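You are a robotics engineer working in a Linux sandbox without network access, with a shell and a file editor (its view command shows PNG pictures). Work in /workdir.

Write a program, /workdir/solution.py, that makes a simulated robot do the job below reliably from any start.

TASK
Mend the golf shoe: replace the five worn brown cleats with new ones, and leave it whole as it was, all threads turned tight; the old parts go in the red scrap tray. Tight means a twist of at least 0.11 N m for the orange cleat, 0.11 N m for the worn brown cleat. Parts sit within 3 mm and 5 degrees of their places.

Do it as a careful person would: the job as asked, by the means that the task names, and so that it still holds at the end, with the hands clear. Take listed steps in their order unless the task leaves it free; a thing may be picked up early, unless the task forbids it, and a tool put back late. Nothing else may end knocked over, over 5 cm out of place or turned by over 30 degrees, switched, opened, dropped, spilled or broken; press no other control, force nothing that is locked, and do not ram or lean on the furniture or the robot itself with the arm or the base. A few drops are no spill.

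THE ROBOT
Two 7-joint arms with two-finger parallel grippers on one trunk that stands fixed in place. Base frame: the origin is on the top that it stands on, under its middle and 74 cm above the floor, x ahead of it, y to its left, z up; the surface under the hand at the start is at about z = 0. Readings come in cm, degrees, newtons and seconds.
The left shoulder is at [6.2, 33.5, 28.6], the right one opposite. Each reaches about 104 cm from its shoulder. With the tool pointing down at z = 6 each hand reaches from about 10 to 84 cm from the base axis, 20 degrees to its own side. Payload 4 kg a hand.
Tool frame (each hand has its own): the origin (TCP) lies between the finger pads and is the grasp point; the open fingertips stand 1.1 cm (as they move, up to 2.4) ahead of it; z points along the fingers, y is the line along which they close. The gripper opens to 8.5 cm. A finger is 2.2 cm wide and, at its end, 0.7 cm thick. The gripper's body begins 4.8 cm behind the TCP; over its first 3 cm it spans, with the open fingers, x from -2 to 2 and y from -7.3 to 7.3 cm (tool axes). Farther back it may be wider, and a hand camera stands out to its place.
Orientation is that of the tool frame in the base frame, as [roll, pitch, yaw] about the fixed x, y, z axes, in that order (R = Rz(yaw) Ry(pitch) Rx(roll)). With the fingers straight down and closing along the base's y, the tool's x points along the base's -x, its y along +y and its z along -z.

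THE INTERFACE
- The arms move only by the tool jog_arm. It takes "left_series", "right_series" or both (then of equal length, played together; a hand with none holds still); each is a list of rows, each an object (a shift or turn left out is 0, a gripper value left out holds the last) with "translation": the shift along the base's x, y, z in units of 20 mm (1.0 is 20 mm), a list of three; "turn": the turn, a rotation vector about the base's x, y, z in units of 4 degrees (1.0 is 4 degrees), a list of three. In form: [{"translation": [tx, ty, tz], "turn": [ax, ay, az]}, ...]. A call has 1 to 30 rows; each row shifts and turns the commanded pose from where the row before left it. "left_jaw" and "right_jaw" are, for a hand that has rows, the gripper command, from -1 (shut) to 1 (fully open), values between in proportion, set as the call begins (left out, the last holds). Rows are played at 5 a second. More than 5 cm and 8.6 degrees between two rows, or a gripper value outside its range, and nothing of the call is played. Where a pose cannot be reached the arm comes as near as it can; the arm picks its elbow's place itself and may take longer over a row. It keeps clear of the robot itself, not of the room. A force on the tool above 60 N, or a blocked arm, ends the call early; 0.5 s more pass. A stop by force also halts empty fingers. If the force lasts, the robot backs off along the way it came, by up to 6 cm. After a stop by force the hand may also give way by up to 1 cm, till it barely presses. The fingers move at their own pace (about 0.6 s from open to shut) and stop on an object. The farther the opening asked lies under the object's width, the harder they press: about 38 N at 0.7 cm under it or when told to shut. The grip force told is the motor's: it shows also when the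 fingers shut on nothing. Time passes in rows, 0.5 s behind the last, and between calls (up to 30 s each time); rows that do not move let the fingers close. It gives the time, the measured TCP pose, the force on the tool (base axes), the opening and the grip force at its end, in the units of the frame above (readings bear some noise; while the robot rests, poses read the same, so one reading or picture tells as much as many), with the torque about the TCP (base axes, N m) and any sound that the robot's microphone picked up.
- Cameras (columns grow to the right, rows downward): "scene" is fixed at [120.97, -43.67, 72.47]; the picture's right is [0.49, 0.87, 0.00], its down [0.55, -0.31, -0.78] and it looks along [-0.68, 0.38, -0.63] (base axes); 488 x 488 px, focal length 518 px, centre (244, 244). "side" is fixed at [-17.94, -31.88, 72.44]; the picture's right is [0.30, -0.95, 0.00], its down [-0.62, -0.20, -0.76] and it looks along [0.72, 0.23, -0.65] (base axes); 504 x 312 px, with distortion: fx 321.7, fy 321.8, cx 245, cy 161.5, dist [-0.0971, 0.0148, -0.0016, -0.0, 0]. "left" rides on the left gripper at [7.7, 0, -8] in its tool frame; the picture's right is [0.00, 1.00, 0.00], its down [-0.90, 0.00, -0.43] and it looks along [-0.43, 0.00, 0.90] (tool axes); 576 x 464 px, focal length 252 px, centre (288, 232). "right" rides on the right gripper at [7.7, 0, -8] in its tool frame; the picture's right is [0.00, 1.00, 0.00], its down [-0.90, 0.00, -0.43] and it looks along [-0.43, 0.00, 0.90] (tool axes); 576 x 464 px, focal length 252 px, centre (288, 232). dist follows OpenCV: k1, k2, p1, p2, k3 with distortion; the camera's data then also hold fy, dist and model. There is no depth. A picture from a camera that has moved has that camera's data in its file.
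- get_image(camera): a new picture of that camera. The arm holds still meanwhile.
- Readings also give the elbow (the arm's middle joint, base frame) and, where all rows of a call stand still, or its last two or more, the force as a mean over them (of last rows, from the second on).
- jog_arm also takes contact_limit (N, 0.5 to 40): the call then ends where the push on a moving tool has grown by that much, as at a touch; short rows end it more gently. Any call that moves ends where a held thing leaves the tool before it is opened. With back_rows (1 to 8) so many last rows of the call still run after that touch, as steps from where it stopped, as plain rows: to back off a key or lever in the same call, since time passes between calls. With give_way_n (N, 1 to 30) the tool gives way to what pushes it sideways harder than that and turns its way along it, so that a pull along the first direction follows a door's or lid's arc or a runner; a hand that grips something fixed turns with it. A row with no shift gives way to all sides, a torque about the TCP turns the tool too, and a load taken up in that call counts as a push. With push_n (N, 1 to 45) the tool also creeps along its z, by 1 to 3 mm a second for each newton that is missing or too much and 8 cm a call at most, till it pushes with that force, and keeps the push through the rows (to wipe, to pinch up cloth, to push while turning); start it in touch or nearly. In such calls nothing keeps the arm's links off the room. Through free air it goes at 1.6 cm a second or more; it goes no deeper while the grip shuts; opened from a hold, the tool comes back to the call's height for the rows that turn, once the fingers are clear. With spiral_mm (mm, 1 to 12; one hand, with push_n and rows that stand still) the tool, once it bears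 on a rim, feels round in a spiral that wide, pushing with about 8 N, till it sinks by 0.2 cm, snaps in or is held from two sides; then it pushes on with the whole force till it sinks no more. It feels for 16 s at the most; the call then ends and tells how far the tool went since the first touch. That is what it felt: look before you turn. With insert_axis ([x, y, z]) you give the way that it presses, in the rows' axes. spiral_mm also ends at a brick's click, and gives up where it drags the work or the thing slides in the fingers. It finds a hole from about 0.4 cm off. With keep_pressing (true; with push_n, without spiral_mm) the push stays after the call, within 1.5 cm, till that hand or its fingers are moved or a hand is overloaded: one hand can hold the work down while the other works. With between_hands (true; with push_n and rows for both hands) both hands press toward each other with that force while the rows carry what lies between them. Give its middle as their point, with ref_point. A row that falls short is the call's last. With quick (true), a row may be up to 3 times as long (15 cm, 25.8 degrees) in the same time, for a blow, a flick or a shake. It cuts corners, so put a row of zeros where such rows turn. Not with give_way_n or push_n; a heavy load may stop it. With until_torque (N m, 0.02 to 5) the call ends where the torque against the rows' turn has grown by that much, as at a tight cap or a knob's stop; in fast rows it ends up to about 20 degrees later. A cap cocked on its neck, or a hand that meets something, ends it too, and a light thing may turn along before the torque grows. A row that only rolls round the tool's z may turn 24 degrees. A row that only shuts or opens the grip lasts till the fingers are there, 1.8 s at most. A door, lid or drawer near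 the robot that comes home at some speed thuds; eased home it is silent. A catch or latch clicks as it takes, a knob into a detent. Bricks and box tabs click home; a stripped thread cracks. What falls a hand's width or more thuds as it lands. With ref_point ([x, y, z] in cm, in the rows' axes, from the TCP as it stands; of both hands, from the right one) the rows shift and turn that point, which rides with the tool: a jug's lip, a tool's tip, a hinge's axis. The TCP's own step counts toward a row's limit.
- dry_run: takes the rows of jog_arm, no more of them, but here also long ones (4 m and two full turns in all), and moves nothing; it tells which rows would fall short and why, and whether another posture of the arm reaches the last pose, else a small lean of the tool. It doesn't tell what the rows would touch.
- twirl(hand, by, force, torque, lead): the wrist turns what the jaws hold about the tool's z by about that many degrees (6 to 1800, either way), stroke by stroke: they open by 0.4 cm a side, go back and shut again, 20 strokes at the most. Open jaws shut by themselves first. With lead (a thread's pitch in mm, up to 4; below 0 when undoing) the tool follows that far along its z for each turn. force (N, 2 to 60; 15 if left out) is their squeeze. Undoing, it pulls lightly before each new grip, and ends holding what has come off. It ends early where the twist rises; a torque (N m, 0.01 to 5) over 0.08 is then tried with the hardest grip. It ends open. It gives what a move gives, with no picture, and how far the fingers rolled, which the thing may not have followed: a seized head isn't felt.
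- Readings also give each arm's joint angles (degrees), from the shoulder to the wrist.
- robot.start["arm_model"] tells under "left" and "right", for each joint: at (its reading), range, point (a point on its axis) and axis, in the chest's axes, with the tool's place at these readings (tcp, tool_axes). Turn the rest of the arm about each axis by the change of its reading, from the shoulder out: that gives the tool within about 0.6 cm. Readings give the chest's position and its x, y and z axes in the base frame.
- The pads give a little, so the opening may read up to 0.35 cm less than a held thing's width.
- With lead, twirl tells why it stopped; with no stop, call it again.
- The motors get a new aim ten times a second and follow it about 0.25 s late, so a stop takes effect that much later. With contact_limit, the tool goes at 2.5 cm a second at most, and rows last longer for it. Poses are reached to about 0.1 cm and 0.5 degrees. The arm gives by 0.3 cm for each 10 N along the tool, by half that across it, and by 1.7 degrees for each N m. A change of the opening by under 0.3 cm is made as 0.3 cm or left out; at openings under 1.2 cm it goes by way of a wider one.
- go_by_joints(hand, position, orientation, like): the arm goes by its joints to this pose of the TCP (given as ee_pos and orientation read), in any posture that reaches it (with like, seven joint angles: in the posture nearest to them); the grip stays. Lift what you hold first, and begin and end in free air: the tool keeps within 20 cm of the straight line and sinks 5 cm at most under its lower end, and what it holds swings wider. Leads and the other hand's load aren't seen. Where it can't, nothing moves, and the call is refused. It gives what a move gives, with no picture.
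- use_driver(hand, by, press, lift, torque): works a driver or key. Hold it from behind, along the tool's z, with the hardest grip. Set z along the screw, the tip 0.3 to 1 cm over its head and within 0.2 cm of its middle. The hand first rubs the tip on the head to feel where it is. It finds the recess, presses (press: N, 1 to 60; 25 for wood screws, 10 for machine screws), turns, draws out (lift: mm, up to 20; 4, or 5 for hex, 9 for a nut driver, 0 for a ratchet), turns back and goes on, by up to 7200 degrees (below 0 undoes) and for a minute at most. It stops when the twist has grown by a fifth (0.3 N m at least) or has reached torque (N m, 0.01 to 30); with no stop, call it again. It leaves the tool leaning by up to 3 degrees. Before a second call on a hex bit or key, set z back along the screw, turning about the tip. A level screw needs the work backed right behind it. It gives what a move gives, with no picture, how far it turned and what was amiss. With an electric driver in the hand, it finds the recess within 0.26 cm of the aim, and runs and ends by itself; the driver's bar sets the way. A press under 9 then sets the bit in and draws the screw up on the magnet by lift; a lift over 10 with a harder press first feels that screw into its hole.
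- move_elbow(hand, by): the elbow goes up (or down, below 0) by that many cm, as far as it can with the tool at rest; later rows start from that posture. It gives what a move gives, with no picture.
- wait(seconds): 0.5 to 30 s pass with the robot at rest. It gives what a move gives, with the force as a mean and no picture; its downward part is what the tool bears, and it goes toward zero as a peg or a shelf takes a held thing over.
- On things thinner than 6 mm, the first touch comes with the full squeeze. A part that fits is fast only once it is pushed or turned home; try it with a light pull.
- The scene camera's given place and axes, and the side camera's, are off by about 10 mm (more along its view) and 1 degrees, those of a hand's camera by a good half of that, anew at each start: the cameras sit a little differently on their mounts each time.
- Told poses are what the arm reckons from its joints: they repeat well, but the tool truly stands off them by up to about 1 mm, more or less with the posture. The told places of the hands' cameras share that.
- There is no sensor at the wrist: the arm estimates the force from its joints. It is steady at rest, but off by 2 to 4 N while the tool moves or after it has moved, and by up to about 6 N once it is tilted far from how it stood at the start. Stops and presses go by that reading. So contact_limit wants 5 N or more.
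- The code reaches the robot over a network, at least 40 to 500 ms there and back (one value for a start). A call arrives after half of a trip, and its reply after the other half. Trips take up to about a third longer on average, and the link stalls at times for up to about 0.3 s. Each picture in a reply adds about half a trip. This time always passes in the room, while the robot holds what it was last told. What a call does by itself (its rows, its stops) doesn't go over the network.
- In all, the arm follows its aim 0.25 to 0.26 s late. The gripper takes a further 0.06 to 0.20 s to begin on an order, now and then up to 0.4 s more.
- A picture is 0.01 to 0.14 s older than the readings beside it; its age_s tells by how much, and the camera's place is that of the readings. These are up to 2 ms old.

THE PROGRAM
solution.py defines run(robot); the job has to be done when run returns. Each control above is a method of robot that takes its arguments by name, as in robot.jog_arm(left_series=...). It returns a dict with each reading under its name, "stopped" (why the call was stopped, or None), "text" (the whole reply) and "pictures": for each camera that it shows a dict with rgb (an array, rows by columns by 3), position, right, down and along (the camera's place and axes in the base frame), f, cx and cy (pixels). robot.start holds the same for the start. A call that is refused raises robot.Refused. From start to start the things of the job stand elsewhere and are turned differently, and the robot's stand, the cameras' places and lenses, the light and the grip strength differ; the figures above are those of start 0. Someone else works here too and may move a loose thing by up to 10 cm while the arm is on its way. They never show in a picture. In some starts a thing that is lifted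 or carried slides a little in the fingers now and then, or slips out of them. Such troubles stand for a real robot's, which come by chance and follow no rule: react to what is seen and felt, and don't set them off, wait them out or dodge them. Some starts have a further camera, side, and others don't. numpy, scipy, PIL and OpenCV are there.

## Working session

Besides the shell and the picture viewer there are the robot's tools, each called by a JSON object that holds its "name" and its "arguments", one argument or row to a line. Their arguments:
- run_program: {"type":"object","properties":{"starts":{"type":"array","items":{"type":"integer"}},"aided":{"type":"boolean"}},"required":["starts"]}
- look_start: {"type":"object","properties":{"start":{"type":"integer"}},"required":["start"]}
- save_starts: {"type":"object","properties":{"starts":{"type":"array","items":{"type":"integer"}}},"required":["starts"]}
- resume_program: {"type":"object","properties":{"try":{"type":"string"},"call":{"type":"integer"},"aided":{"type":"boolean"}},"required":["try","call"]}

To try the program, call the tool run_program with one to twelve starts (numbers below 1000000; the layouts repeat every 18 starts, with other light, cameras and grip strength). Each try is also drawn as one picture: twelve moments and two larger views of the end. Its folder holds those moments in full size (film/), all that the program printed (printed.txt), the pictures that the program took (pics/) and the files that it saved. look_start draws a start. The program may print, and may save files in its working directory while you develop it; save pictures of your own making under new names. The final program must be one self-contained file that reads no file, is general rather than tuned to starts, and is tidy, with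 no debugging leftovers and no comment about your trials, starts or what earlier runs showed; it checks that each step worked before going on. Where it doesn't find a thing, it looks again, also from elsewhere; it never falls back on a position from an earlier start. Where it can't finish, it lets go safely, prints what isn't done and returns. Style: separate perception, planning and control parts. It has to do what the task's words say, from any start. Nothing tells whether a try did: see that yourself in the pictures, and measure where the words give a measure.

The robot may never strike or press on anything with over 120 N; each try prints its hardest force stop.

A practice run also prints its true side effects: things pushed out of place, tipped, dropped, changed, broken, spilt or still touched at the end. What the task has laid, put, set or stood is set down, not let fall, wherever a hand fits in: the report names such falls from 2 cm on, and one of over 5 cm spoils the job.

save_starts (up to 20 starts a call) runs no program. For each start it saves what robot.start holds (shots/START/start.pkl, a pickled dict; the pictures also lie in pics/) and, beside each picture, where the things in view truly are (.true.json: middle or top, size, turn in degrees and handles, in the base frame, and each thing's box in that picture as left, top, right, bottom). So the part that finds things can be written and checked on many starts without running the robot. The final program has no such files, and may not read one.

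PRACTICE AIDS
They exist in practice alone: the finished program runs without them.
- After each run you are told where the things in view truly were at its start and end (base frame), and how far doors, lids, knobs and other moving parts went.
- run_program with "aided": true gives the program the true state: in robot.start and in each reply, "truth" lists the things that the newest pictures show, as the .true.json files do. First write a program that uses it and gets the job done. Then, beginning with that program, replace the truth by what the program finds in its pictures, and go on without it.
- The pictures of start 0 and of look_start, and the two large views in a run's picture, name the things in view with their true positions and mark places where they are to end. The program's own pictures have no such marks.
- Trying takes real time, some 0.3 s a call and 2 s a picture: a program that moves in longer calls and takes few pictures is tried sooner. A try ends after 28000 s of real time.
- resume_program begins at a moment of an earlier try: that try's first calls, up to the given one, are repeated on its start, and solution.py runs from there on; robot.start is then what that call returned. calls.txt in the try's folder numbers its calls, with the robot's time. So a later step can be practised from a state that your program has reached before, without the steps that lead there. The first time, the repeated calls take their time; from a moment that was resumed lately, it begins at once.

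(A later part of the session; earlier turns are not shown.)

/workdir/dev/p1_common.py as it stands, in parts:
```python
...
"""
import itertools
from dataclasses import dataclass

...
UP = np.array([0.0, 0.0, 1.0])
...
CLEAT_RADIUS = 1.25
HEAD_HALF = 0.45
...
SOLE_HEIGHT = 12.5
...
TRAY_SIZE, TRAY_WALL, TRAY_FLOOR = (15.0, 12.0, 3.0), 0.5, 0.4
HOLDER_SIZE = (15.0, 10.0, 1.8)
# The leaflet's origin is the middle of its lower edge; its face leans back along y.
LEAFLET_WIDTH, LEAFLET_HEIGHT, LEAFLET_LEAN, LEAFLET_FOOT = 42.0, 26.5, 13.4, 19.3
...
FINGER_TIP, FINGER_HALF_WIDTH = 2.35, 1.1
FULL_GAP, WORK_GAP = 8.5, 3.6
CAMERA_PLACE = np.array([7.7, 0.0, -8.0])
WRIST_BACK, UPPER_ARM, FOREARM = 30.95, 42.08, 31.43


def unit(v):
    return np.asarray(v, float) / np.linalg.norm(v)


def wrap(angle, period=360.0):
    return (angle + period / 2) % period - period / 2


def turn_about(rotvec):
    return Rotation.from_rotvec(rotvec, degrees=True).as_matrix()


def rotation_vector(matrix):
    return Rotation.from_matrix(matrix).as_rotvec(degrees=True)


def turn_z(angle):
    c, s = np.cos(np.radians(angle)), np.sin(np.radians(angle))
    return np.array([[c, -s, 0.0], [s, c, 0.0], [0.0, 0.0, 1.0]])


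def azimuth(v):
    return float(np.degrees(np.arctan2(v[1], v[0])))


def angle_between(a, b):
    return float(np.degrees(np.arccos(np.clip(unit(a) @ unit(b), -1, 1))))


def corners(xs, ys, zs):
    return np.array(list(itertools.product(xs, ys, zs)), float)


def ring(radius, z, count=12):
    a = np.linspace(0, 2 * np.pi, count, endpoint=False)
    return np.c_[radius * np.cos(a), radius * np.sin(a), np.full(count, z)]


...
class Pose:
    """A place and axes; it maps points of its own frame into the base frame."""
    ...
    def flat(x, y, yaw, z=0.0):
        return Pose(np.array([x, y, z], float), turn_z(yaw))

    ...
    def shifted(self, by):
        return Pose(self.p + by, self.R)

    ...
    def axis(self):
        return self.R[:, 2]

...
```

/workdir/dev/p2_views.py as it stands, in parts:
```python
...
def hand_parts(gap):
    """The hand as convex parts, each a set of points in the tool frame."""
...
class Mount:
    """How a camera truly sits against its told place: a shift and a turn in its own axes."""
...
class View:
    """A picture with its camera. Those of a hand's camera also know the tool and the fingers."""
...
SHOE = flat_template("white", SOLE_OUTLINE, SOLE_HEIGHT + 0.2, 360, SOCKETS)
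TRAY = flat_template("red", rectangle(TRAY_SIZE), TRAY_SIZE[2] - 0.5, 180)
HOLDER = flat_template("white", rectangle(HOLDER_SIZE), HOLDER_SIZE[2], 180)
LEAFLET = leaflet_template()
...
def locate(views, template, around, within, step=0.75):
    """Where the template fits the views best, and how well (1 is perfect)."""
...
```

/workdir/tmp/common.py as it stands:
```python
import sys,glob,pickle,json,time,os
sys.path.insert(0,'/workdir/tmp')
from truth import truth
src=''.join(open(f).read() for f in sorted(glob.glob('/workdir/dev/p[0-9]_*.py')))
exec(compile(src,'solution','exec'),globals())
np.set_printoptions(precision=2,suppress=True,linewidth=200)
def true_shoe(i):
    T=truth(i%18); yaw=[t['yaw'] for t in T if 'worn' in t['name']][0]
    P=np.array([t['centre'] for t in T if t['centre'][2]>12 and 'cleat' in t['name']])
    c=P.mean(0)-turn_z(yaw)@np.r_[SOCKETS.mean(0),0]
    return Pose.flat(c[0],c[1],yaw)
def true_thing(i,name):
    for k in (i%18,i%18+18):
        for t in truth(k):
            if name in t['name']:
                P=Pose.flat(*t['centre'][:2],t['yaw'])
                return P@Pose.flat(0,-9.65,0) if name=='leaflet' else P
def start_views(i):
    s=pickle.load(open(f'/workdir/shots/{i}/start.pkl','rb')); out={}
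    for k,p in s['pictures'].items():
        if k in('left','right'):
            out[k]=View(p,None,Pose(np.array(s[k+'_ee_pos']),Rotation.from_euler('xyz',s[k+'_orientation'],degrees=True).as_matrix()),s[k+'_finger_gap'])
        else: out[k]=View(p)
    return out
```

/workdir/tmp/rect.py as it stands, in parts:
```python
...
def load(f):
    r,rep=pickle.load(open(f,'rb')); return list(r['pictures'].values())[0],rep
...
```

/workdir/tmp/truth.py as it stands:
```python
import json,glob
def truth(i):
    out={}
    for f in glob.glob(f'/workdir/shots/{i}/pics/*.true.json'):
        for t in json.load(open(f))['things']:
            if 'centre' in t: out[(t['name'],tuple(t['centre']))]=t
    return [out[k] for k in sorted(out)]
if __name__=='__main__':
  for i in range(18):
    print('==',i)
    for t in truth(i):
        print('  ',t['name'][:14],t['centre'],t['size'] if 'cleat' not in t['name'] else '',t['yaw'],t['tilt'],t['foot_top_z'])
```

View /workdir/tmp/a.png

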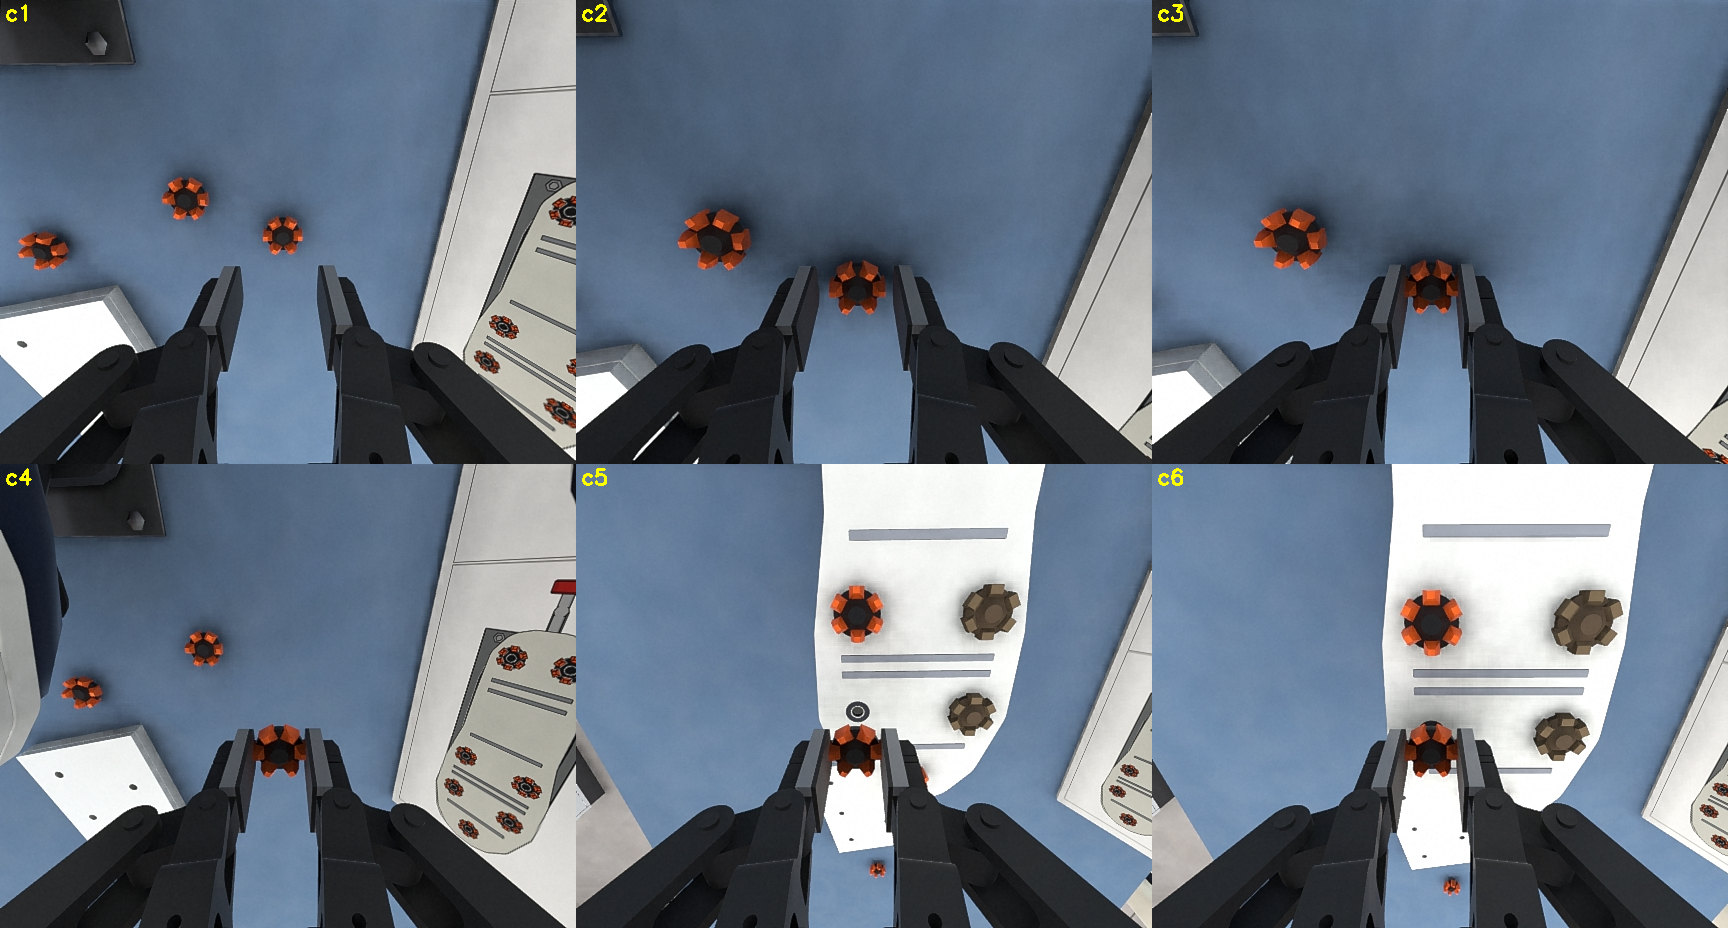

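View /workdir/tmp/b.png

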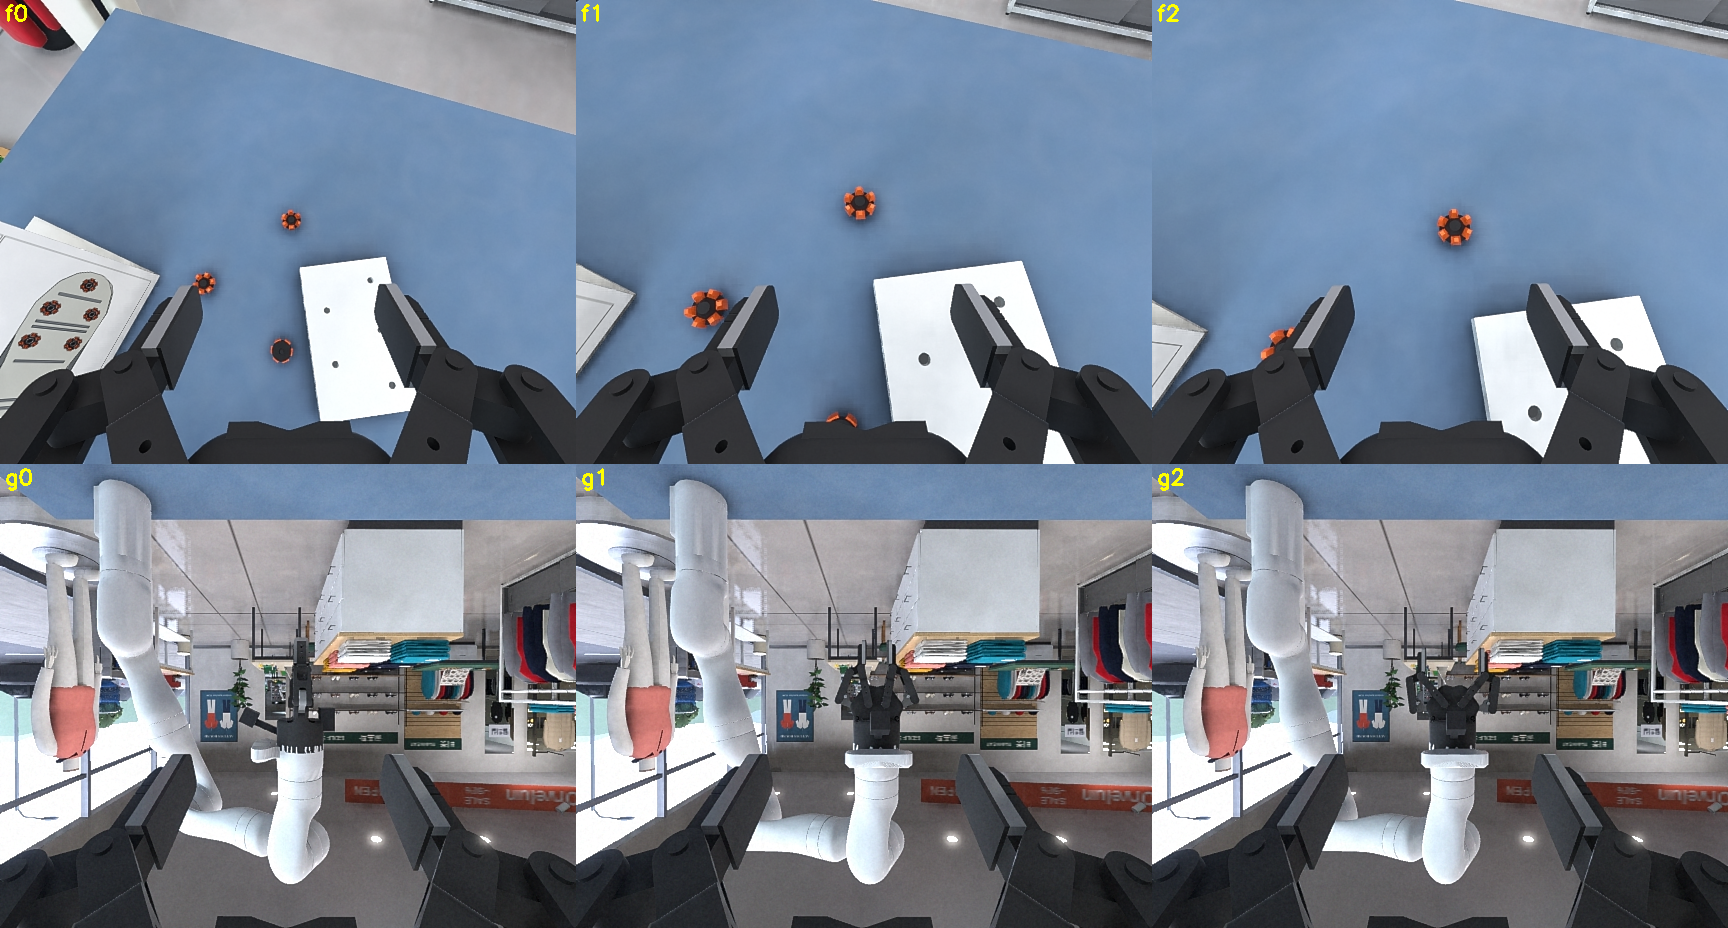

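```bash
cd /workdir && python3 -c "
import pickle,numpy as np
for i in (0,1,10,17,25):
    s=pickle.load(open(f'shots/{i}/start.pkl','rb'))
    if i==0:
        print([k for k in s]); print(s['arm_model']['right'])
    print(i,s['chest position'],s['chest axes'],[s['arm_model'][h]['joints'][1]['point'] if 'joints' in s['arm_model'][h] else None for h in ('left','right')], s['left_ee_pos'],s['right_ee_pos'],s['left_orientation'],s['right_orientation'],s['left_joint angles'],s['right_joint angles'])
P=np.array([[*pickle.load(open(f'shots/{i}/start.pkl','rb'))['left_ee_pos'],*pickle.load(open(f'shots/{i}/start.pkl','rb'))['right_ee_pos']] for i in range(36)])
print(P.min(0),P.max(0))
"
python3 - <<'E'
import pickle,cv2,numpy as np
def crop(f,x,y,r=42):
    im=list(pickle.load(open(f,'rb'))[0]['pictures'].values())[0]['rgb'][:,:,::-1]
    return cv2.resize(im[y-r:y+r,x-r:x+r],None,fx=5,fy=5,interpolation=cv2.INTER_CUBIC)
d='/workdir/runs/005_start0/'
a=[crop(d+'c2.pkl',138,238),crop(d+'c2.pkl',281,288),crop(d+'c6.pkl',280,158),crop(d+'c6.pkl',434,158)]
b=[crop(d+'c1.pkl',44,250),crop(d+'c4.pkl',279,288),crop('/workdir/runs/009_start14/f0.pkl',282,350),crop(d+'c6.pkl',408,272)]
cv2.imwrite('/workdir/tmp/a.png',np.vstack([np.hstack(a),np.hstack(b)]))
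E
```

```text
['stopped', 'text', 't', 'left_ee_pos', 'left_orientation', 'left_force', 'left_moment', 'left_finger_gap', 'left_grip_force', 'left_joint angles', 'left_elbow', 'right_ee_pos', 'right_orientation', 'right_force', 'right_moment', 'right_finger_gap', 'right_grip_force', 'right_joint angles', 'right_elbow', 'chest position', 'chest axes', 'pictures', 'arm_model']
{'at': [-37.26, 24.32, -83.67, 84.02, 24.24, 92.72, 135.44], 'range': [[-175.0, 175.0], [-126.0, 126.0], [-175.0, 175.0], [2.0, 145.0], [-175.0, 175.0], [-117.0, 117.0], [-175.0, 175.0]], 'point': [[6.0, -33.0, -12.83], [5.67, -33.43, 0.0], [12.18, -39.18, 19.18], [18.66, -44.02, 38.61], [33.09, -29.02, 39.91], [40.62, -21.59, 40.44], [40.64, -21.56, 23.69]], 'axis': [[0.0, 0.0, 1.0], [0.6054, 0.7959, 0.0], [-0.3277, 0.2493, -0.9113], [-0.6541, 0.6361, 0.4093], [-0.7122, -0.7002, -0.0498], [-0.7011, 0.7131, -0.0008], [-0.0022, -0.001, 1.0]], 'slides': [False, False, False, False, False, False, False], 'tcp': [40.68, -21.54, 9.49], 'tool_axes': [[-1.0, 0.0009, -0.0022], [0.0009, 1.0, 0.001], [0.0022, 0.001, -1.0]]}
0 [0.01, 0.01, 28.56] [[1.0, 0.0, 0.0], [0.0, 1.0, 0.0], [0.0, 0.0, 1.0]] [None, None] [36.57, 8.88, 35.38] [40.69, -21.54, 38.07] [180.0, 0.0, -179.9] [179.9, 0.1, 180.0] [24.2, 11.5, -17.4, 85.5, 3.5, 83.5, 138.2] [-37.3, 24.3, -83.7, 84.0, 24.2, 92.7, 135.4]
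1 [-0.01, 0.02, 28.58] [[1.0, 0.0004, 0.0], [-0.0004, 1.0, 0.0], [0.0, 0.0, 1.0]] [None, None] [46.34, 28.37, 33.04] [43.78, -14.09, 34.59] [180.0, 0.0, 180.0] [180.0, 0.0, 180.0] [-39.9, 29.6, -75.0, 85.4, 28.6, 86.7, 145.2] [-2.6, 20.0, -42.2, 80.4, 13.3, 84.8, 140.9]
10 [-0.0, -0.02, 28.59] [[1.0, 0.0, 0.0], [0.0, 1.0, 0.0], [0.0, 0.0, 1.0]] [None, None] [53.77, -7.99, 28.95] [39.53, -53.29, 37.75] [-179.9, 0.0, 180.0] [-180.0, 0.0, -180.0] [37.4, 49.4, -11.4, 34.2, 8.7, 96.8, 136.2] [-3.9, 11.3, 35.0, 82.6, -6.4, 88.2, -141.4]
17 [-0.0, 0.0, 28.58] [[1.0, 0.0, 0.0], [0.0, 1.0, 0.0], [0.0, 0.0, 1.0]] [None, None] [34.45, 15.22, 41.6] [35.08, -13.6, 41.56] [-180.0, 0.0, -179.9] [-179.9, 0.0, 179.9] [11.9, 3.8, -21.7, 82.9, 1.4, 93.6, 146.5] [11.6, 6.1, -25.1, 80.7, 2.6, 93.8, 143.5]
25 [-0.02, 0.0, 28.59] [[1.0, -0.0002, 0.0], [0.0002, 1.0, 0.0], [0.0, 0.0, 1.0]] [None, None] [35.96, 11.16, 41.35] [42.44, -17.58, 32.43] [-180.0, 0.0, 180.0] [-180.0, 0.0, 180.0] [26.8, 8.2, -11.1, 78.3, 1.6, 93.7, 142.4] [-11.5, 17.3, -46.1, 88.4, 12.6, 79.6, 144.4]
[ 33.52  -7.99  28.95  31.92 -53.29  24.46] [ 53.77  28.37  41.85  49.94 -12.81  41.88]
```

View /workdir/tmp/a.png

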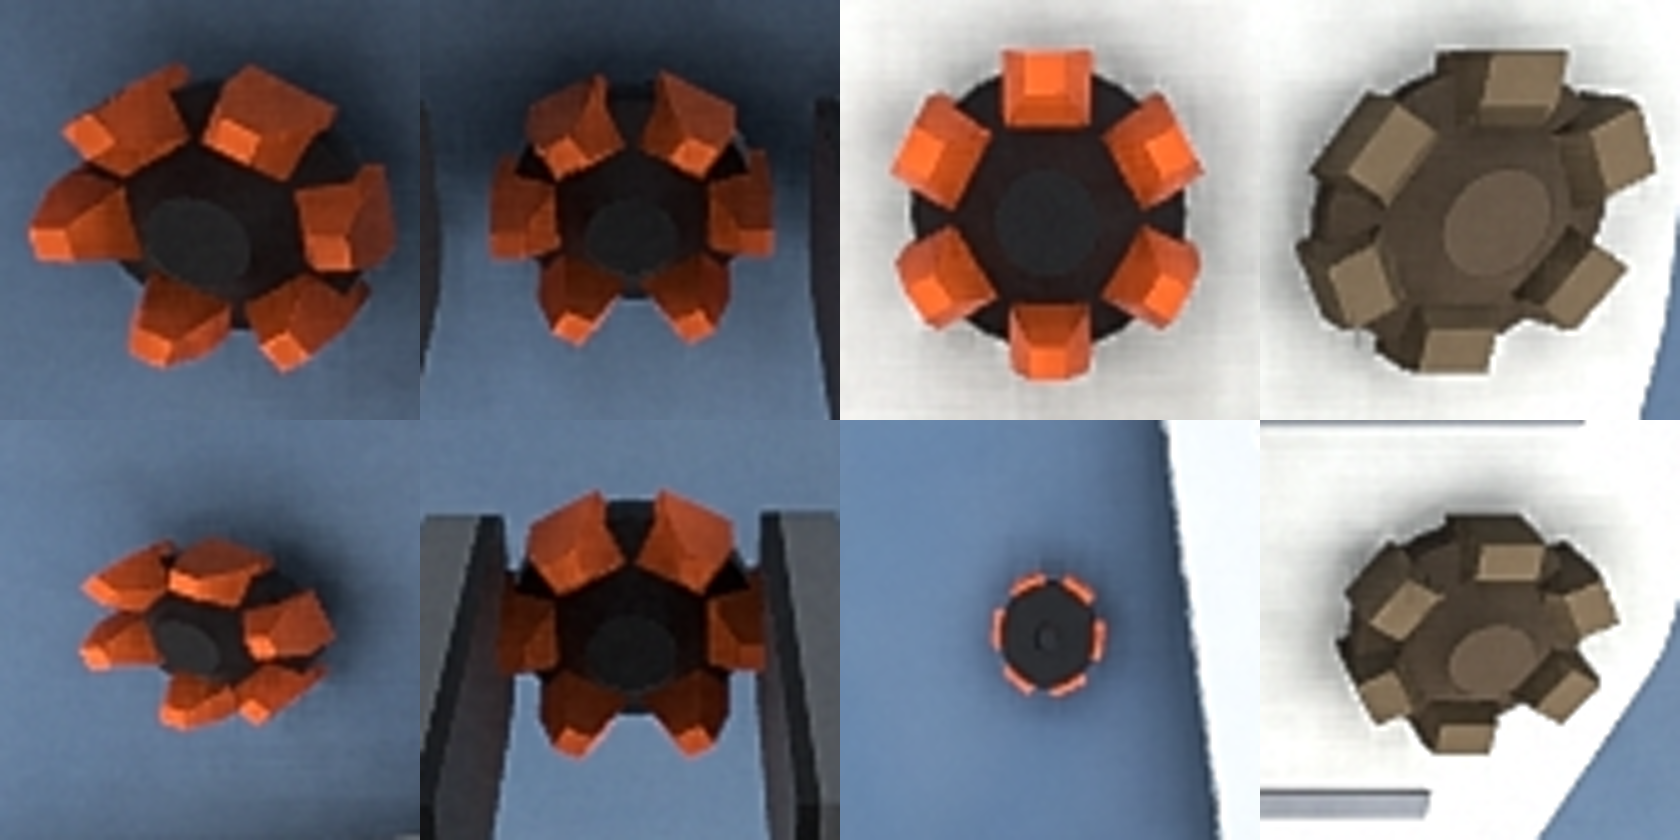

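```bash
cd /workdir && python3 - <<'E'
import re
s=open('dev/p1_common.py').read()
s=s.replace("HOLDER_SIZE = (15.0, 10.0, 1.8)","HOLDER_SIZE = (16.0, 10.4, 1.8)")
open('dev/p1_common.py','w').write(s)
E
cat > dev/p4_space.py <<'E'


# ======================================================================================
# Planning
# ======================================================================================

class Solid:
    """A convex obstacle."""

    def __init__(self, points, margin=0.0):
        self.planes = np.unique(ConvexHull(points).equations.round(4), axis=0)
        self.planes[:, 3] -= margin
        self.middle = points.mean(0)
        self.radius = np.linalg.norm(points - self.middle, axis=1).max() + margin

    def distance(self, points):
        """Below 0 inside; outside, at most the true distance."""
        return (points @ self.planes[:, :3].T + self.planes[:, 3]).max(-1)


def shoe_solids(shoe):
    outline = np.array(SOLE_OUTLINE)
    level = lambda scale, shift, z: np.c_[outline * scale + (shift, 0), np.full(len(outline), z)]
    body = np.r_[level(1, 0, SOLE_HEIGHT - 0.1), level(1, 0, 9.0), level((0.72, 0.88), -3.8, 5.5)]
    return [Solid(shoe(body), 0.1),
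            Solid(shoe(corners((-13, 3.8), (-4.3, 4.3), (0, 7))), 0.1),
            Solid(shoe(corners((-13, 5.5), (-5.6, 5.6), (-1, 0.3)))),
            Solid(shoe(corners((-19.5, -13), (-2.4, 2.4), (0, 10.4))), 0.2)]


def leaflet_solid(leaflet):
    across = (-LEAFLET_WIDTH / 2, LEAFLET_WIDTH / 2)
    return Solid(leaflet(np.r_[corners(across, (0, LEAFLET_FOOT), [0]),
                               corners(across, (LEAFLET_LEAN, LEAFLET_LEAN + 1), [LEAFLET_HEIGHT])]), 0.4)


def holder_solid(holder):
    x, y = np.array(HOLDER_SIZE[:2]) / 2 + 0.1
    return Solid(holder(corners((-x, x), (-y, y), (0, HOLDER_SIZE[2]))))


def tray_solids(tray):
    x, y = np.array(TRAY_SIZE[:2]) / 2 + 0.1
    wall, high = TRAY_WALL + 0.2, (0, TRAY_SIZE[2])
    walls = [corners((s * x, s * (x - wall)), (-y, y), high) for s in (-1, 1)]
    walls += [corners((-x, x), (s * y, s * (y - wall)), high) for s in (-1, 1)]
    return [Solid(tray(points)) for points in walls + [corners((-x, x), (-y, y), (0, TRAY_FLOOR))]]


def robot_solids(shoulders):
    column = lambda radius, top: np.r_[ring(radius, 0), ring(radius, top)]
    return ([Solid(column(4.9, 11)), Solid(column(3.6, 90))]
            + [Solid(column(5.5, 34) + (x, y, 0)) for x, y, _ in shoulders])


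def cleat_solid(centre, margin=0.1):
    return Solid(np.r_[ring(CLEAT_RADIUS, -0.9), ring(CLEAT_RADIUS, HEAD_HALF)] + centre, margin)


def in_sight(solids, eye, point):
    """Whether nothing stands between the eye and the point."""
    span = np.linalg.norm(eye - point)
    line = point + np.outer(np.arange(0.7, span, 0.5) / span, eye - point)
    return all(solid.distance(line).min() > 0 for solid in solids)


@functools.lru_cache(None)
def hand_cloud(gap, loaded):
    """Points all over the hand, and how much room each of them wants."""
    clouds, wants = [], []
    for index, part in enumerate(hand_parts(gap)):
        finger = index in (0, 1, 3, 4)
        spacing, points = 0.55 if finger else 1.4, []
        for a, b, c in part[ConvexHull(part).simplices]:
            n = int(max(np.linalg.norm([a - b, b - c, c - a], axis=1)) / spacing) + 1
            points += [(i * a + j * b + (n - i - j) * c) / n for i in range(n + 1) for j in range(n + 1 - i)]
        points = np.r_[part, points]
        _, first = np.unique(np.round(points / spacing), axis=0, return_index=True)
        clouds.append(points[np.union1d(first, np.arange(len(part)))])
        wants.append(np.full(len(clouds[-1]), 0.1 if finger else 0.4))
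    if loaded:
        clouds.append(np.r_[ring(CLEAT_RADIUS, FINGER_TIP + 0.2), [(0, 0, FINGER_TIP + 0.7)]])
        wants.append(np.zeros(len(clouds[-1])))
    return np.vstack(clouds), np.concatenate(wants)


def tool_axes(heading, tilt=0.0):
    """Fingers down, the camera looking toward the heading; a positive tilt lifts the camera."""
    return turn_z(heading) @ turn_about([0, tilt, 0]) @ np.diag([-1.0, 1.0, -1.0])


def swing_and_heading(axes):
    """Splits the tool's axes into a lean from the vertical and a heading."""
    lean = np.cross(-UP, axes[:, 2])
    swing = lean * angle_between(-UP, axes[:, 2]) / max(np.linalg.norm(lean), 1e-9)
    return swing, azimuth(-(turn_about(-swing) @ axes)[:, 0])


def straight(a, b, shift=1.0, turn=5.0):
    """Poses from a (left out) to b, at most so far apart."""
    rotvec = rotation_vector(b.R @ a.R.T)
    n = max(int(np.ceil(max(np.linalg.norm(b.p - a.p) / shift, np.linalg.norm(rotvec) / turn))), 1)
    return [Pose(a.p + (b.p - a.p) * k / n, turn_about(rotvec * k / n) @ a.R) for k in range(1, n + 1)]


def about(pose, centre, rotvec, rise=0.0):
    """Poses that turn about a centre, rising evenly."""
    n = int(np.ceil(np.linalg.norm(rotvec) / 8))
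    turns = [turn_about(np.asarray(rotvec, float) * k / n) for k in range(1, n + 1)]
    return [Pose(centre + R @ (pose.p - centre) + UP * rise * (k + 1) / n, R @ pose.R) for k, R in enumerate(turns)]


class Reach:
    """What an arm with its elbow up can reach."""
    NEAR, FAR, BEND, ROLL = 26.0, 72.6, 110.0, 140.0

    def __init__(self, shoulder):
        self.shoulder = shoulder

    def wrist(self, pose):
        return pose.p - WRIST_BACK * pose.axis

    def elbow(self, pose):
        span = self.wrist(pose) - self.shoulder
        length, way = np.linalg.norm(span), unit(span)
        along = min((length ** 2 + UPPER_ARM ** 2 - FOREARM ** 2) / (2 * length), UPPER_ARM)
        return self.shoulder + along * way + np.sqrt(UPPER_ARM ** 2 - along ** 2) * unit(UP - way[2] * way)

    def roll(self, pose):
        """About how far the last joint is from the middle of its range."""
        return wrap(swing_and_heading(pose.R)[1] - azimuth(self.wrist(pose) - self.shoulder) - 180)

    def heading(self, point, roll=0.0):
        """The heading at which an upright tool over the point has this roll."""
        return azimuth(point - self.shoulder) + 180 + roll

    def slack(self, pose):
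        """Roughly how many cm are left to the nearest limit."""
        span = self.wrist(pose) - self.shoulder
        length, bend = np.linalg.norm(span), angle_between(self.wrist(pose) - self.elbow(pose), pose.axis)
        return min(self.FAR - length, length - self.NEAR, np.hypot(*span[:2]) - 12, (self.BEND - bend) / 3,
                   (self.ROLL - abs(self.roll(pose))) / 5, (115 - abs(azimuth(span))) / 3)

    def within(self, pose):
        """The pose, shifted level if that is needed to bring it into reach."""
        span = self.wrist(pose) - self.shoulder
        length = np.clip(np.linalg.norm(span), self.NEAR, self.FAR)
        stretch = np.sqrt(max(length ** 2 - span[2] ** 2, 1)) / np.hypot(*span[:2])
        return pose.shifted((stretch - 1) * span * (1, 1, 0))

    def sweep(self, a, b):
        """Poses from a (left out) to b, round the shoulder and never through the last joint's stop."""
        def describe(pose):
            span = pose.p - self.shoulder
            return np.r_[np.hypot(*span[:2]), azimuth(span), pose.p[2], swing_and_heading(pose.R)[0], self.roll(pose)]

        first, change = describe(a), describe(b) - describe(a)
        turn = np.linalg.norm(change[3:6]) + abs(change[6] + change[1])
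        n = int(max(np.linalg.norm(change[:3]) / 1.5, turn / 5)) + 1
        poses = []
        for k in range(1, n):
            radius, bearing, z, *swing, roll = first + change * k / n
            p, lean = self.shoulder * (1, 1, 0) + turn_z(bearing) @ (radius, 0, z), turn_about(swing)
            poses.append(self.within(Pose(p, lean @ tool_axes(self.heading(p + WRIST_BACK * lean[:, 2], roll)))))
        return poses + [b]


class Space:
    """Tells how much room a hand has among the solids."""
    AMPLE = 3.0

    def __init__(self, reach, solids, gap=WORK_GAP, loaded=False):
        self.reach, self.solids = reach, solids
        self.cloud, self.wants = hand_cloud(round(gap, 1), loaded)

    def room(self, pose):
        """The room to the table, and to everything else."""
        wrist, elbow = self.reach.wrist(pose), self.reach.elbow(pose)
        arm = wrist + np.outer(np.linspace(0, 0.8, 7), elbow - wrist)
        points, wants = np.r_[pose(self.cloud), arm], np.r_[self.wants, np.full(len(arm), 5.6)]
        near = [s for s in self.solids if np.linalg.norm(s.middle - pose.p) < s.radius + 50]
        return (points[:, 2] - wants).min(), min([(s.distance(points) - wants).min() for s in near] + [self.AMPLE])

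    def clearance(self, pose):
        return min(self.room(pose))

    def exits(self, pose, height):
        """Ways from a pose up to a height: straight up, or first backing off along the tool."""
        if pose.p[2] >= height:
            return [[pose]]
        ways = []
        for back in (0, 6, 14) if pose.axis[2] > -0.99 else (0,):
            corner = pose.shifted(-back * pose.axis)
            top = corner.shifted(UP * max(height - corner.p[2], 0))
            ways.append([pose] + [self.reach.within(p) for p in straight(pose, corner) + straight(corner, top)])
        floor = min(self.clearance(pose), 0.3) - 0.1
        return [way for way in ways if all(self.clearance(p) >= floor for p in way)][:1]

    def routes(self, start, goal):
        """Clear ways from start to goal, the lowest first."""
        for height in (-np.inf, 6, 11, 19, 24, 32, 40):
            for out, back in itertools.product(self.exits(start, height), self.exits(goal, height)):
                between = self.reach.sweep(out[-1], back[-1])
                floor = min(self.clearance(out[-1]), self.clearance(back[-1]), 1.2) - 0.05
                if (floor > 0.4 or len(between) < 5 or height >= 32) and all(self.clearance(p) >= floor for p in between):
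                    yield out[1:] + between + back[-2::-1]

    def viewpoints(self, target, distance, now, others=(), steepness=0.6):
        """Poses from which the camera sees the target, the best first; others are earlier eyes."""
        rated = []
        for heading, tilt in itertools.product(range(0, 360, 20), (-35, -20, -5, 17.5, 35, 50, 65)):
            axes = tool_axes(heading, tilt)
            sight = axes @ SIGHT
            pose = Pose(target - distance * sight - axes @ CAMERA_PLACE, axes)
            slack = self.reach.slack(pose)
            if slack > 0:
                apart = min((angle_between(sight, target - eye) for eye in others), default=90)
                effort = 0.12 * abs(self.reach.roll(pose) - self.reach.roll(now)) + 0.06 * abs(self.reach.roll(pose))
                rated.append((steepness * angle_between(sight, -UP) + 4 * max(38 - apart, 0)
                              + 3 * max(4 - slack, 0) + effort, pose))
        for _, pose in sorted(rated, key=lambda item: item[0]):
            eye = pose(CAMERA_PLACE)
            if self.clearance(pose) > 1.0 and all(in_sight(self.solids, eye, target + d) for d in ring(1.2, 0.3, 4)):
                yield pose
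E
cat > dev/p6_arm.py <<'E'


# ======================================================================================
# Control
# ======================================================================================

def shoulder_of(start, side):
    first, second = np.array(start["arm_model"][side]["point"][:2])
    return np.array(start["chest position"]) + np.r_[first[:2], second[2]] @ np.array(start["chest axes"])


def thinned(start, poses, shift, turn):
    """As few poses as follow the way closely with steps of at most this size."""
    way = [start]
    for pose in poses:
        way += straight(way[-1], pose, shift, turn)
    kept, first = [], 0
    for i in range(1, len(way) - 1):
        chord = way[i + 1].p - way[first].p
        length = max(np.linalg.norm(chord), 1e-6)
        bulge = max(np.linalg.norm(np.cross(p.p - way[first].p, chord)) / length for p in way[first + 1:i + 1])
        doubles_back = (way[i + 1].p - way[i].p) @ (way[i].p - way[first].p) < -1e-4
        if (length > shift or bulge > 0.1 or doubles_back
                or np.linalg.norm(rotation_vector(way[i + 1].R @ way[first].R.T)) > turn):
            kept.append(way[i])
            first = i
    return kept + [way[-1]]


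def rows_between(poses):
    return [{"translation": ((b.p - a.p) / 2).tolist(), "turn": (rotation_vector(b.R @ a.R.T) / 4).tolist()}
            for a, b in zip(poses, poses[1:])]


class Arm:
    """One arm: its readings, its moves and its camera."""
    MAX_ROWS = 30

    def __init__(self, robot, side):
        self.robot, self.side, self.mount = robot, side, Mount()
        self.reach = Reach(shoulder_of(robot.start, side))
        self.note(robot.start)

    def note(self, reply):
        reading = lambda name: np.array(reply[f"{self.side}_{name}"], float)
        axes = Rotation.from_euler("xyz", reading("orientation"), degrees=True).as_matrix()
        self.pose = Pose(reading("ee_pos"), axes)
        self.force, self.moment, self.gap = reading("force"), reading("moment"), float(reading("finger_gap"))
        self.elbow, self.joints = reading("elbow"), reading("joint angles")
        return reply["stopped"]

    def jog(self, rows, **options):
        """Plays the rows; tells why they were stopped, if they were."""
        for i in range(0, len(rows), self.MAX_ROWS):
            stopped = self.note(self.robot.jog_arm(**{f"{self.side}_series": rows[i:i + self.MAX_ROWS]}, **options))
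            if stopped:
                return stopped
        return None

    def follow(self, poses, step=3.0, **options):
        return self.jog(rows_between([self.pose] + thinned(self.pose, poses, step, 8.2)), **options)

    def can_follow(self, poses):
        picks = np.unique(np.linspace(0, len(poses) - 1, self.MAX_ROWS).round().astype(int))
        rows = rows_between([self.pose] + [poses[i] for i in picks])
        try:
            return "every row is in reach" in self.robot.dry_run(**{f"{self.side}_series": rows})["text"]
        except self.robot.Refused:
            return False

    def is_at(self, pose, shift=0.3, turn=2.0):
        return (np.linalg.norm(pose.p - self.pose.p) < shift
                and np.linalg.norm(rotation_vector(pose.R @ self.pose.R.T)) < turn)

    def unwind(self, pose):
        """Goes to a pose in free air by the joints, into a plain posture with the elbow up."""
        bearing = azimuth(pose.p - self.reach.shoulder)
        like = [bearing if self.side == "right" else -bearing, 20, 0, 90, 0, 70, 0]
        angles = Rotation.from_matrix(pose.R).as_euler("xyz", degrees=True)
        try:
            self.note(self.robot.go_by_joints(hand=self.side, position=pose.p.tolist(),
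                                              orientation=angles.tolist(), like=like))
        except self.robot.Refused:
            pass

    def set_gap(self, gap):
        self.jog([{}] * 3, **{f"{self.side}_jaw": 2 * gap / FULL_GAP - 1})

    def picture(self):
        picture = self.robot.get_image(camera=self.side)["pictures"][self.side]
        return View(picture, self.mount, self.pose, self.gap)
E
python3 - <<'E'
s=open('/workdir/dev/p1_common.py').read()
s=s.replace("import itertools\n","import functools\nimport itertools\n")
s=s.replace("CAMERA_PLACE = np.array([7.7, 0.0, -8.0])\n","CAMERA_PLACE = np.array([7.7, 0.0, -8.0])\nSIGHT = np.array([-0.3007, 0.0, 0.9537])  # a line of sight just clear of the fingers\n")
open('/workdir/dev/p1_common.py','w').write(s)
E
python3 - <<'E'
import pickle,numpy as np
for i in (0,1,10):
    s=pickle.load(open(f'/workdir/shots/{i}/start.pkl','rb'))
    for h in ('left','right'):
        m=s['arm_model'][h]; print(h,m['at'],m['axis'][0],m['axis'][1],m['point'][0],m['point'][3])
E
```

```text
left [24.24, 11.5, -17.43, 85.52, 3.47, 83.54, 138.21] [0.0, 0.0, -1.0] [0.4105, 0.9118, 0.0] [6.0, 33.0, -12.83] [13.71, 30.15, 41.27]
right [-37.26, 24.32, -83.67, 84.02, 24.24, 92.72, 135.44] [0.0, 0.0, 1.0] [0.6054, 0.7959, 0.0] [6.0, -33.0, -12.83] [18.66, -44.02, 38.61]
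left [-39.85, 29.58, -75.0, 85.35, 28.58, 86.72, 145.18] [0.0, 0.0, -1.0] [-0.6408, 0.7677, 0.0] [6.0, 33.0, -12.83] [20.88, 46.74, 36.9]
right [-2.63, 19.95, -42.24, 80.37, 13.32, 84.76, 140.91] [0.0, 0.0, 1.0] [0.0458, 0.999, 0.0] [6.0, -33.0, -12.83] [19.91, -34.34, 39.7]
left [37.35, 49.41, -11.36, 34.2, 8.65, 96.79, 136.21] [0.0, 0.0, -1.0] [0.6067, 0.7949, 0.0] [6.0, 33.0, -12.83] [31.67, 14.1, 27.47]
right [-3.87, 11.3, 35.0, 82.56, -6.44, 88.15, -141.42] [0.0, 0.0, 1.0] [0.0675, 0.9977, 0.0] [6.0, -33.0, -12.83] [14.54, -34.23, 41.19]
```

```bash
cd /workdir && python3 - <<'E'
s=open('dev/p4_space.py').read()
s=s.replace('''    def __init__(self, reach, solids, gap=WORK_GAP, loaded=False):
        self.reach, self.solids = reach, solids
''','''    def __init__(self, reach, solids, gap=WORK_GAP, loaded=False, ground=0.0):
        self.reach, self.solids, self.ground = reach, solids, ground
''')
s=s.replace('''        return (points[:, 2] - wants).min(), min([(s.distance(points) - wants).min() for s in near] + [self.AMPLE])
''','''        return ((points[:, 2] - wants).min() - self.ground,
                min([(s.distance(points) - wants).min() for s in near] + [self.AMPLE]))
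''')
s=s.replace('"""The room to the table, and to everything else."""','"""The room to the ground, and to everything else."""')
open('dev/p4_space.py','w').write(s)
E
cat > dev/e9.py <<'E'

import pickle, time
class Job:
    def __init__(self, robot):
        self.robot = robot
        self.arms = [Arm(robot, side) for side in ("left", "right")]
        self.arm = None
        self.shoe = self.leaflet = self.holder = self.tray = None
        self.log = []

    def space(self, arm=None):
        arm = arm or self.arm
        solids = robot_solids([a.reach.shoulder for a in self.arms])
        if self.leaflet is None:
            return Space(arm.reach, solids, ground=LEAFLET_HEIGHT + 0.5)
        return Space(arm.reach, solids + shoe_solids(self.shoe) + [leaflet_solid(self.leaflet), holder_solid(self.holder)] + tray_solids(self.tray))

    def travel(self, goal, arm=None):
        arm = arm or self.arm
        for route in itertools.islice(self.space(arm).routes(arm.pose, goal), 2):
            if arm.can_follow(route):
                st = arm.follow(route, 4.0)
                if not arm.is_at(goal): print('short', st, arm.pose.p, goal.p, arm.joints)
                return True
            print('dry fail', arm.side, goal.p.round(1), arm.joints)
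        return False

    def look(self, tag, target, distance, others=(), steepness=0.6):
        for pose in itertools.islice(self.space().viewpoints(target, distance, self.arm.pose, others, steepness), 4):
            if self.travel(pose):
                a = self.arm
                r = self.robot.get_image(camera=a.side)
                self.log.append((tag, r['pictures'][a.side], a.pose.p, a.pose.R, a.gap, r.get('truth'), a.side, a.joints, a.elbow))
                print(tag, a.pose.p.round(1), a.joints, 'elbow dz', round(a.elbow[2] - a.reach.elbow(a.pose)[2], 1), 'roll', round(a.reach.roll(a.pose)))
                return View(r['pictures'][a.side], a.mount, a.pose, a.gap)
        print('no view', tag)

def run(robot):
    j = Job(robot)
    views = [View(p) for k, p in robot.start['pictures'].items() if k in ('scene', 'side')]
    views += [View(robot.start['pictures'][a.side], a.mount, a.pose, a.gap) for a in j.arms]
    j.shoe, score = max((locate([v], SHOE, (45, 0), 55) for v in views), key=lambda f: f[1])
    print('shoe', j.shoe.p, j.shoe.yaw, score)
    j.arm, idle = sorted(j.arms, key=lambda a: np.linalg.norm(a.reach.shoulder - j.shoe.p))
    s = idle.reach.shoulder
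    p = s + turn_z(np.sign(s[1]) * 45) @ (30, 0, 10)
    j.travel(Pose(p, tool_axes(idle.reach.heading(p, np.clip(idle.reach.roll(idle.pose), -120, 120)))), idle)
    print('parked', idle.side, idle.pose.p, idle.joints)
    j.arm.set_gap(WORK_GAP)
    high = [j.look('high', j.shoe((x, y, 0)), 50) for x, y in ((0, 0), (-22, 0), (0, 20), (28, 10), (28, -10))]
    high = [v for v in high if v]
    j.shoe, s0 = locate(high, SHOE, j.shoe.p, 10)
    j.leaflet, s1 = locate(high, LEAFLET, j.shoe.p, 45)
    j.holder, s2 = locate(high, HOLDER, j.shoe((25, 0, 0)), 18)
    j.tray, s3 = locate(high, TRAY, j.shoe.p, 45)
    for n, P, s in (('shoe', j.shoe, s0), ('leaflet', j.leaflet, s1), ('holder', j.holder, s2), ('tray', j.tray, s3)):
        print(n, P.p.round(1), round(P.yaw), round(s, 2))
    T = {t['name']: t for e in j.log for t in e[5] or [] if 'centre' in t}
    if 'leaflet' in T:
        j.leaflet = Pose.flat(*T['leaflet']['centre'][:2], T['leaflet']['yaw']) @ Pose.flat(0, -9.65, 0)
        print('true leaflet', j.leaflet.p.round(1), round(j.leaflet.yaw))
    eyes = []
    for x, d in ((0, 30), (6, 20), (6, 22), (-9, 19), (3, 26), (7, 17)):
        v = j.look('cal', j.shoe((x, 0, SOLE_HEIGHT)), d, eyes)
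        if v: eyes.append(v.camera.p)
    v = j.look('tray', j.tray.p, 24)
    loose = {tuple(t['centre']) for e in j.log for t in e[5] or [] if 'orange' in t['name'] and 'centre' in t and t['centre'][2] < 5}
    for c in sorted(loose):
        v = j.look('loose', np.array(c), 19)
        if v: j.look('loose', np.array(c), 18, [v.camera.p])
    pickle.dump(j.log, open('log.pkl', 'wb'))
E
cat dev/p1_common.py dev/p2_views.py dev/p4_space.py dev/p6_arm.py dev/e9.py > solution.py && python3 - <<'E'
exec(open('/workdir/tmp/common.py').read())
import time
r=Reach(np.array([6,-33,28.56])); sh=true_shoe(0)
t=time.time(); S=Space(r,robot_solids([r.shoulder,r.shoulder*(1,-1,1)])+shoe_solids(sh)+[leaflet_solid(true_thing(0,'leaflet'))]+tray_solids(true_thing(0,'tray'))); print(len(S.cloud),time.time()-t,[len(s.planes) for s in S.solids])
a=Pose(np.array([40.,-21,38]),tool_axes(0))
t=time.time(); print([S.room(a) for i in range(100)][0],(time.time()-t)/100)
for tg in ([62.7,3.4,.9],[96,-4,.9],[46,4.2,.9],[20,-3.5,.9],[63,-3.5,.9]):
    t=time.time(); v=next(S.viewpoints(np.array(tg),18,a)); v2=next(S.viewpoints(np.array(tg),18,v,[v(CAMERA_PLACE)])); t1=time.time()-t
    rt=next(S.routes(a,v)); rt2=next(S.routes(v,v2)); print(v.p,v.axis,r.roll(v),v2.p,v2.axis,r.roll(v2),len(rt),len(thinned(a,rt,4,8.2)),len(thinned(v,rt2,4,8.2)),t1,time.time()-t)
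E
```

```text
1138 0.05137801170349121 [14, 14, 14, 14, 48, 6, 6, 6, 6, 6, 6, 6, 6, 6]
(np.float64(35.56487603305785), 3.0) 0.001587352752685547
[60.23  7.68  8.95] [ 0.15 -0.26 -0.95] -104.5097712587812 [61.01  6.33  9.72] [ 0.29 -0.5  -0.82] 70.14068857236981 66 57 39 0.14043951034545898 0.7339749336242676
[89.3  -6.44  7.1 ] [ 0.54  0.2  -0.82] 2.903756548108049 [88.02 -1.1   5.04] [ 0.72 -0.26 -0.64] -53.8137096397913 40 20 6 0.04172563552856445 0.12443852424621582
[42.22  7.37  8.95] [ 0.23 -0.19 -0.95] -97.89244702323055 [46.17  5.17 10.3 ] [-0.06 -0.34 -0.94] 30.84244698396708 62 53 35 0.12483668327331543 0.7598865032196045
[24.64 -5.19  8.95] [-0.28  0.1  -0.95] 118.03498850650271 [19.24 -2.87 10.3 ] [ 0.26 -0.22 -0.94] 57.9157842129722 35 12 6 0.04537463188171387 0.2391049861907959
[ 64.47 -11.86   5.04] [-0.13  0.75 -0.64] 102.02418055054272 [ 61.53 -11.86   5.04] [ 0.13  0.75 -0.64] 82.46402939895358 29 15 3 0.16529154777526855 0.22579073905944824
```

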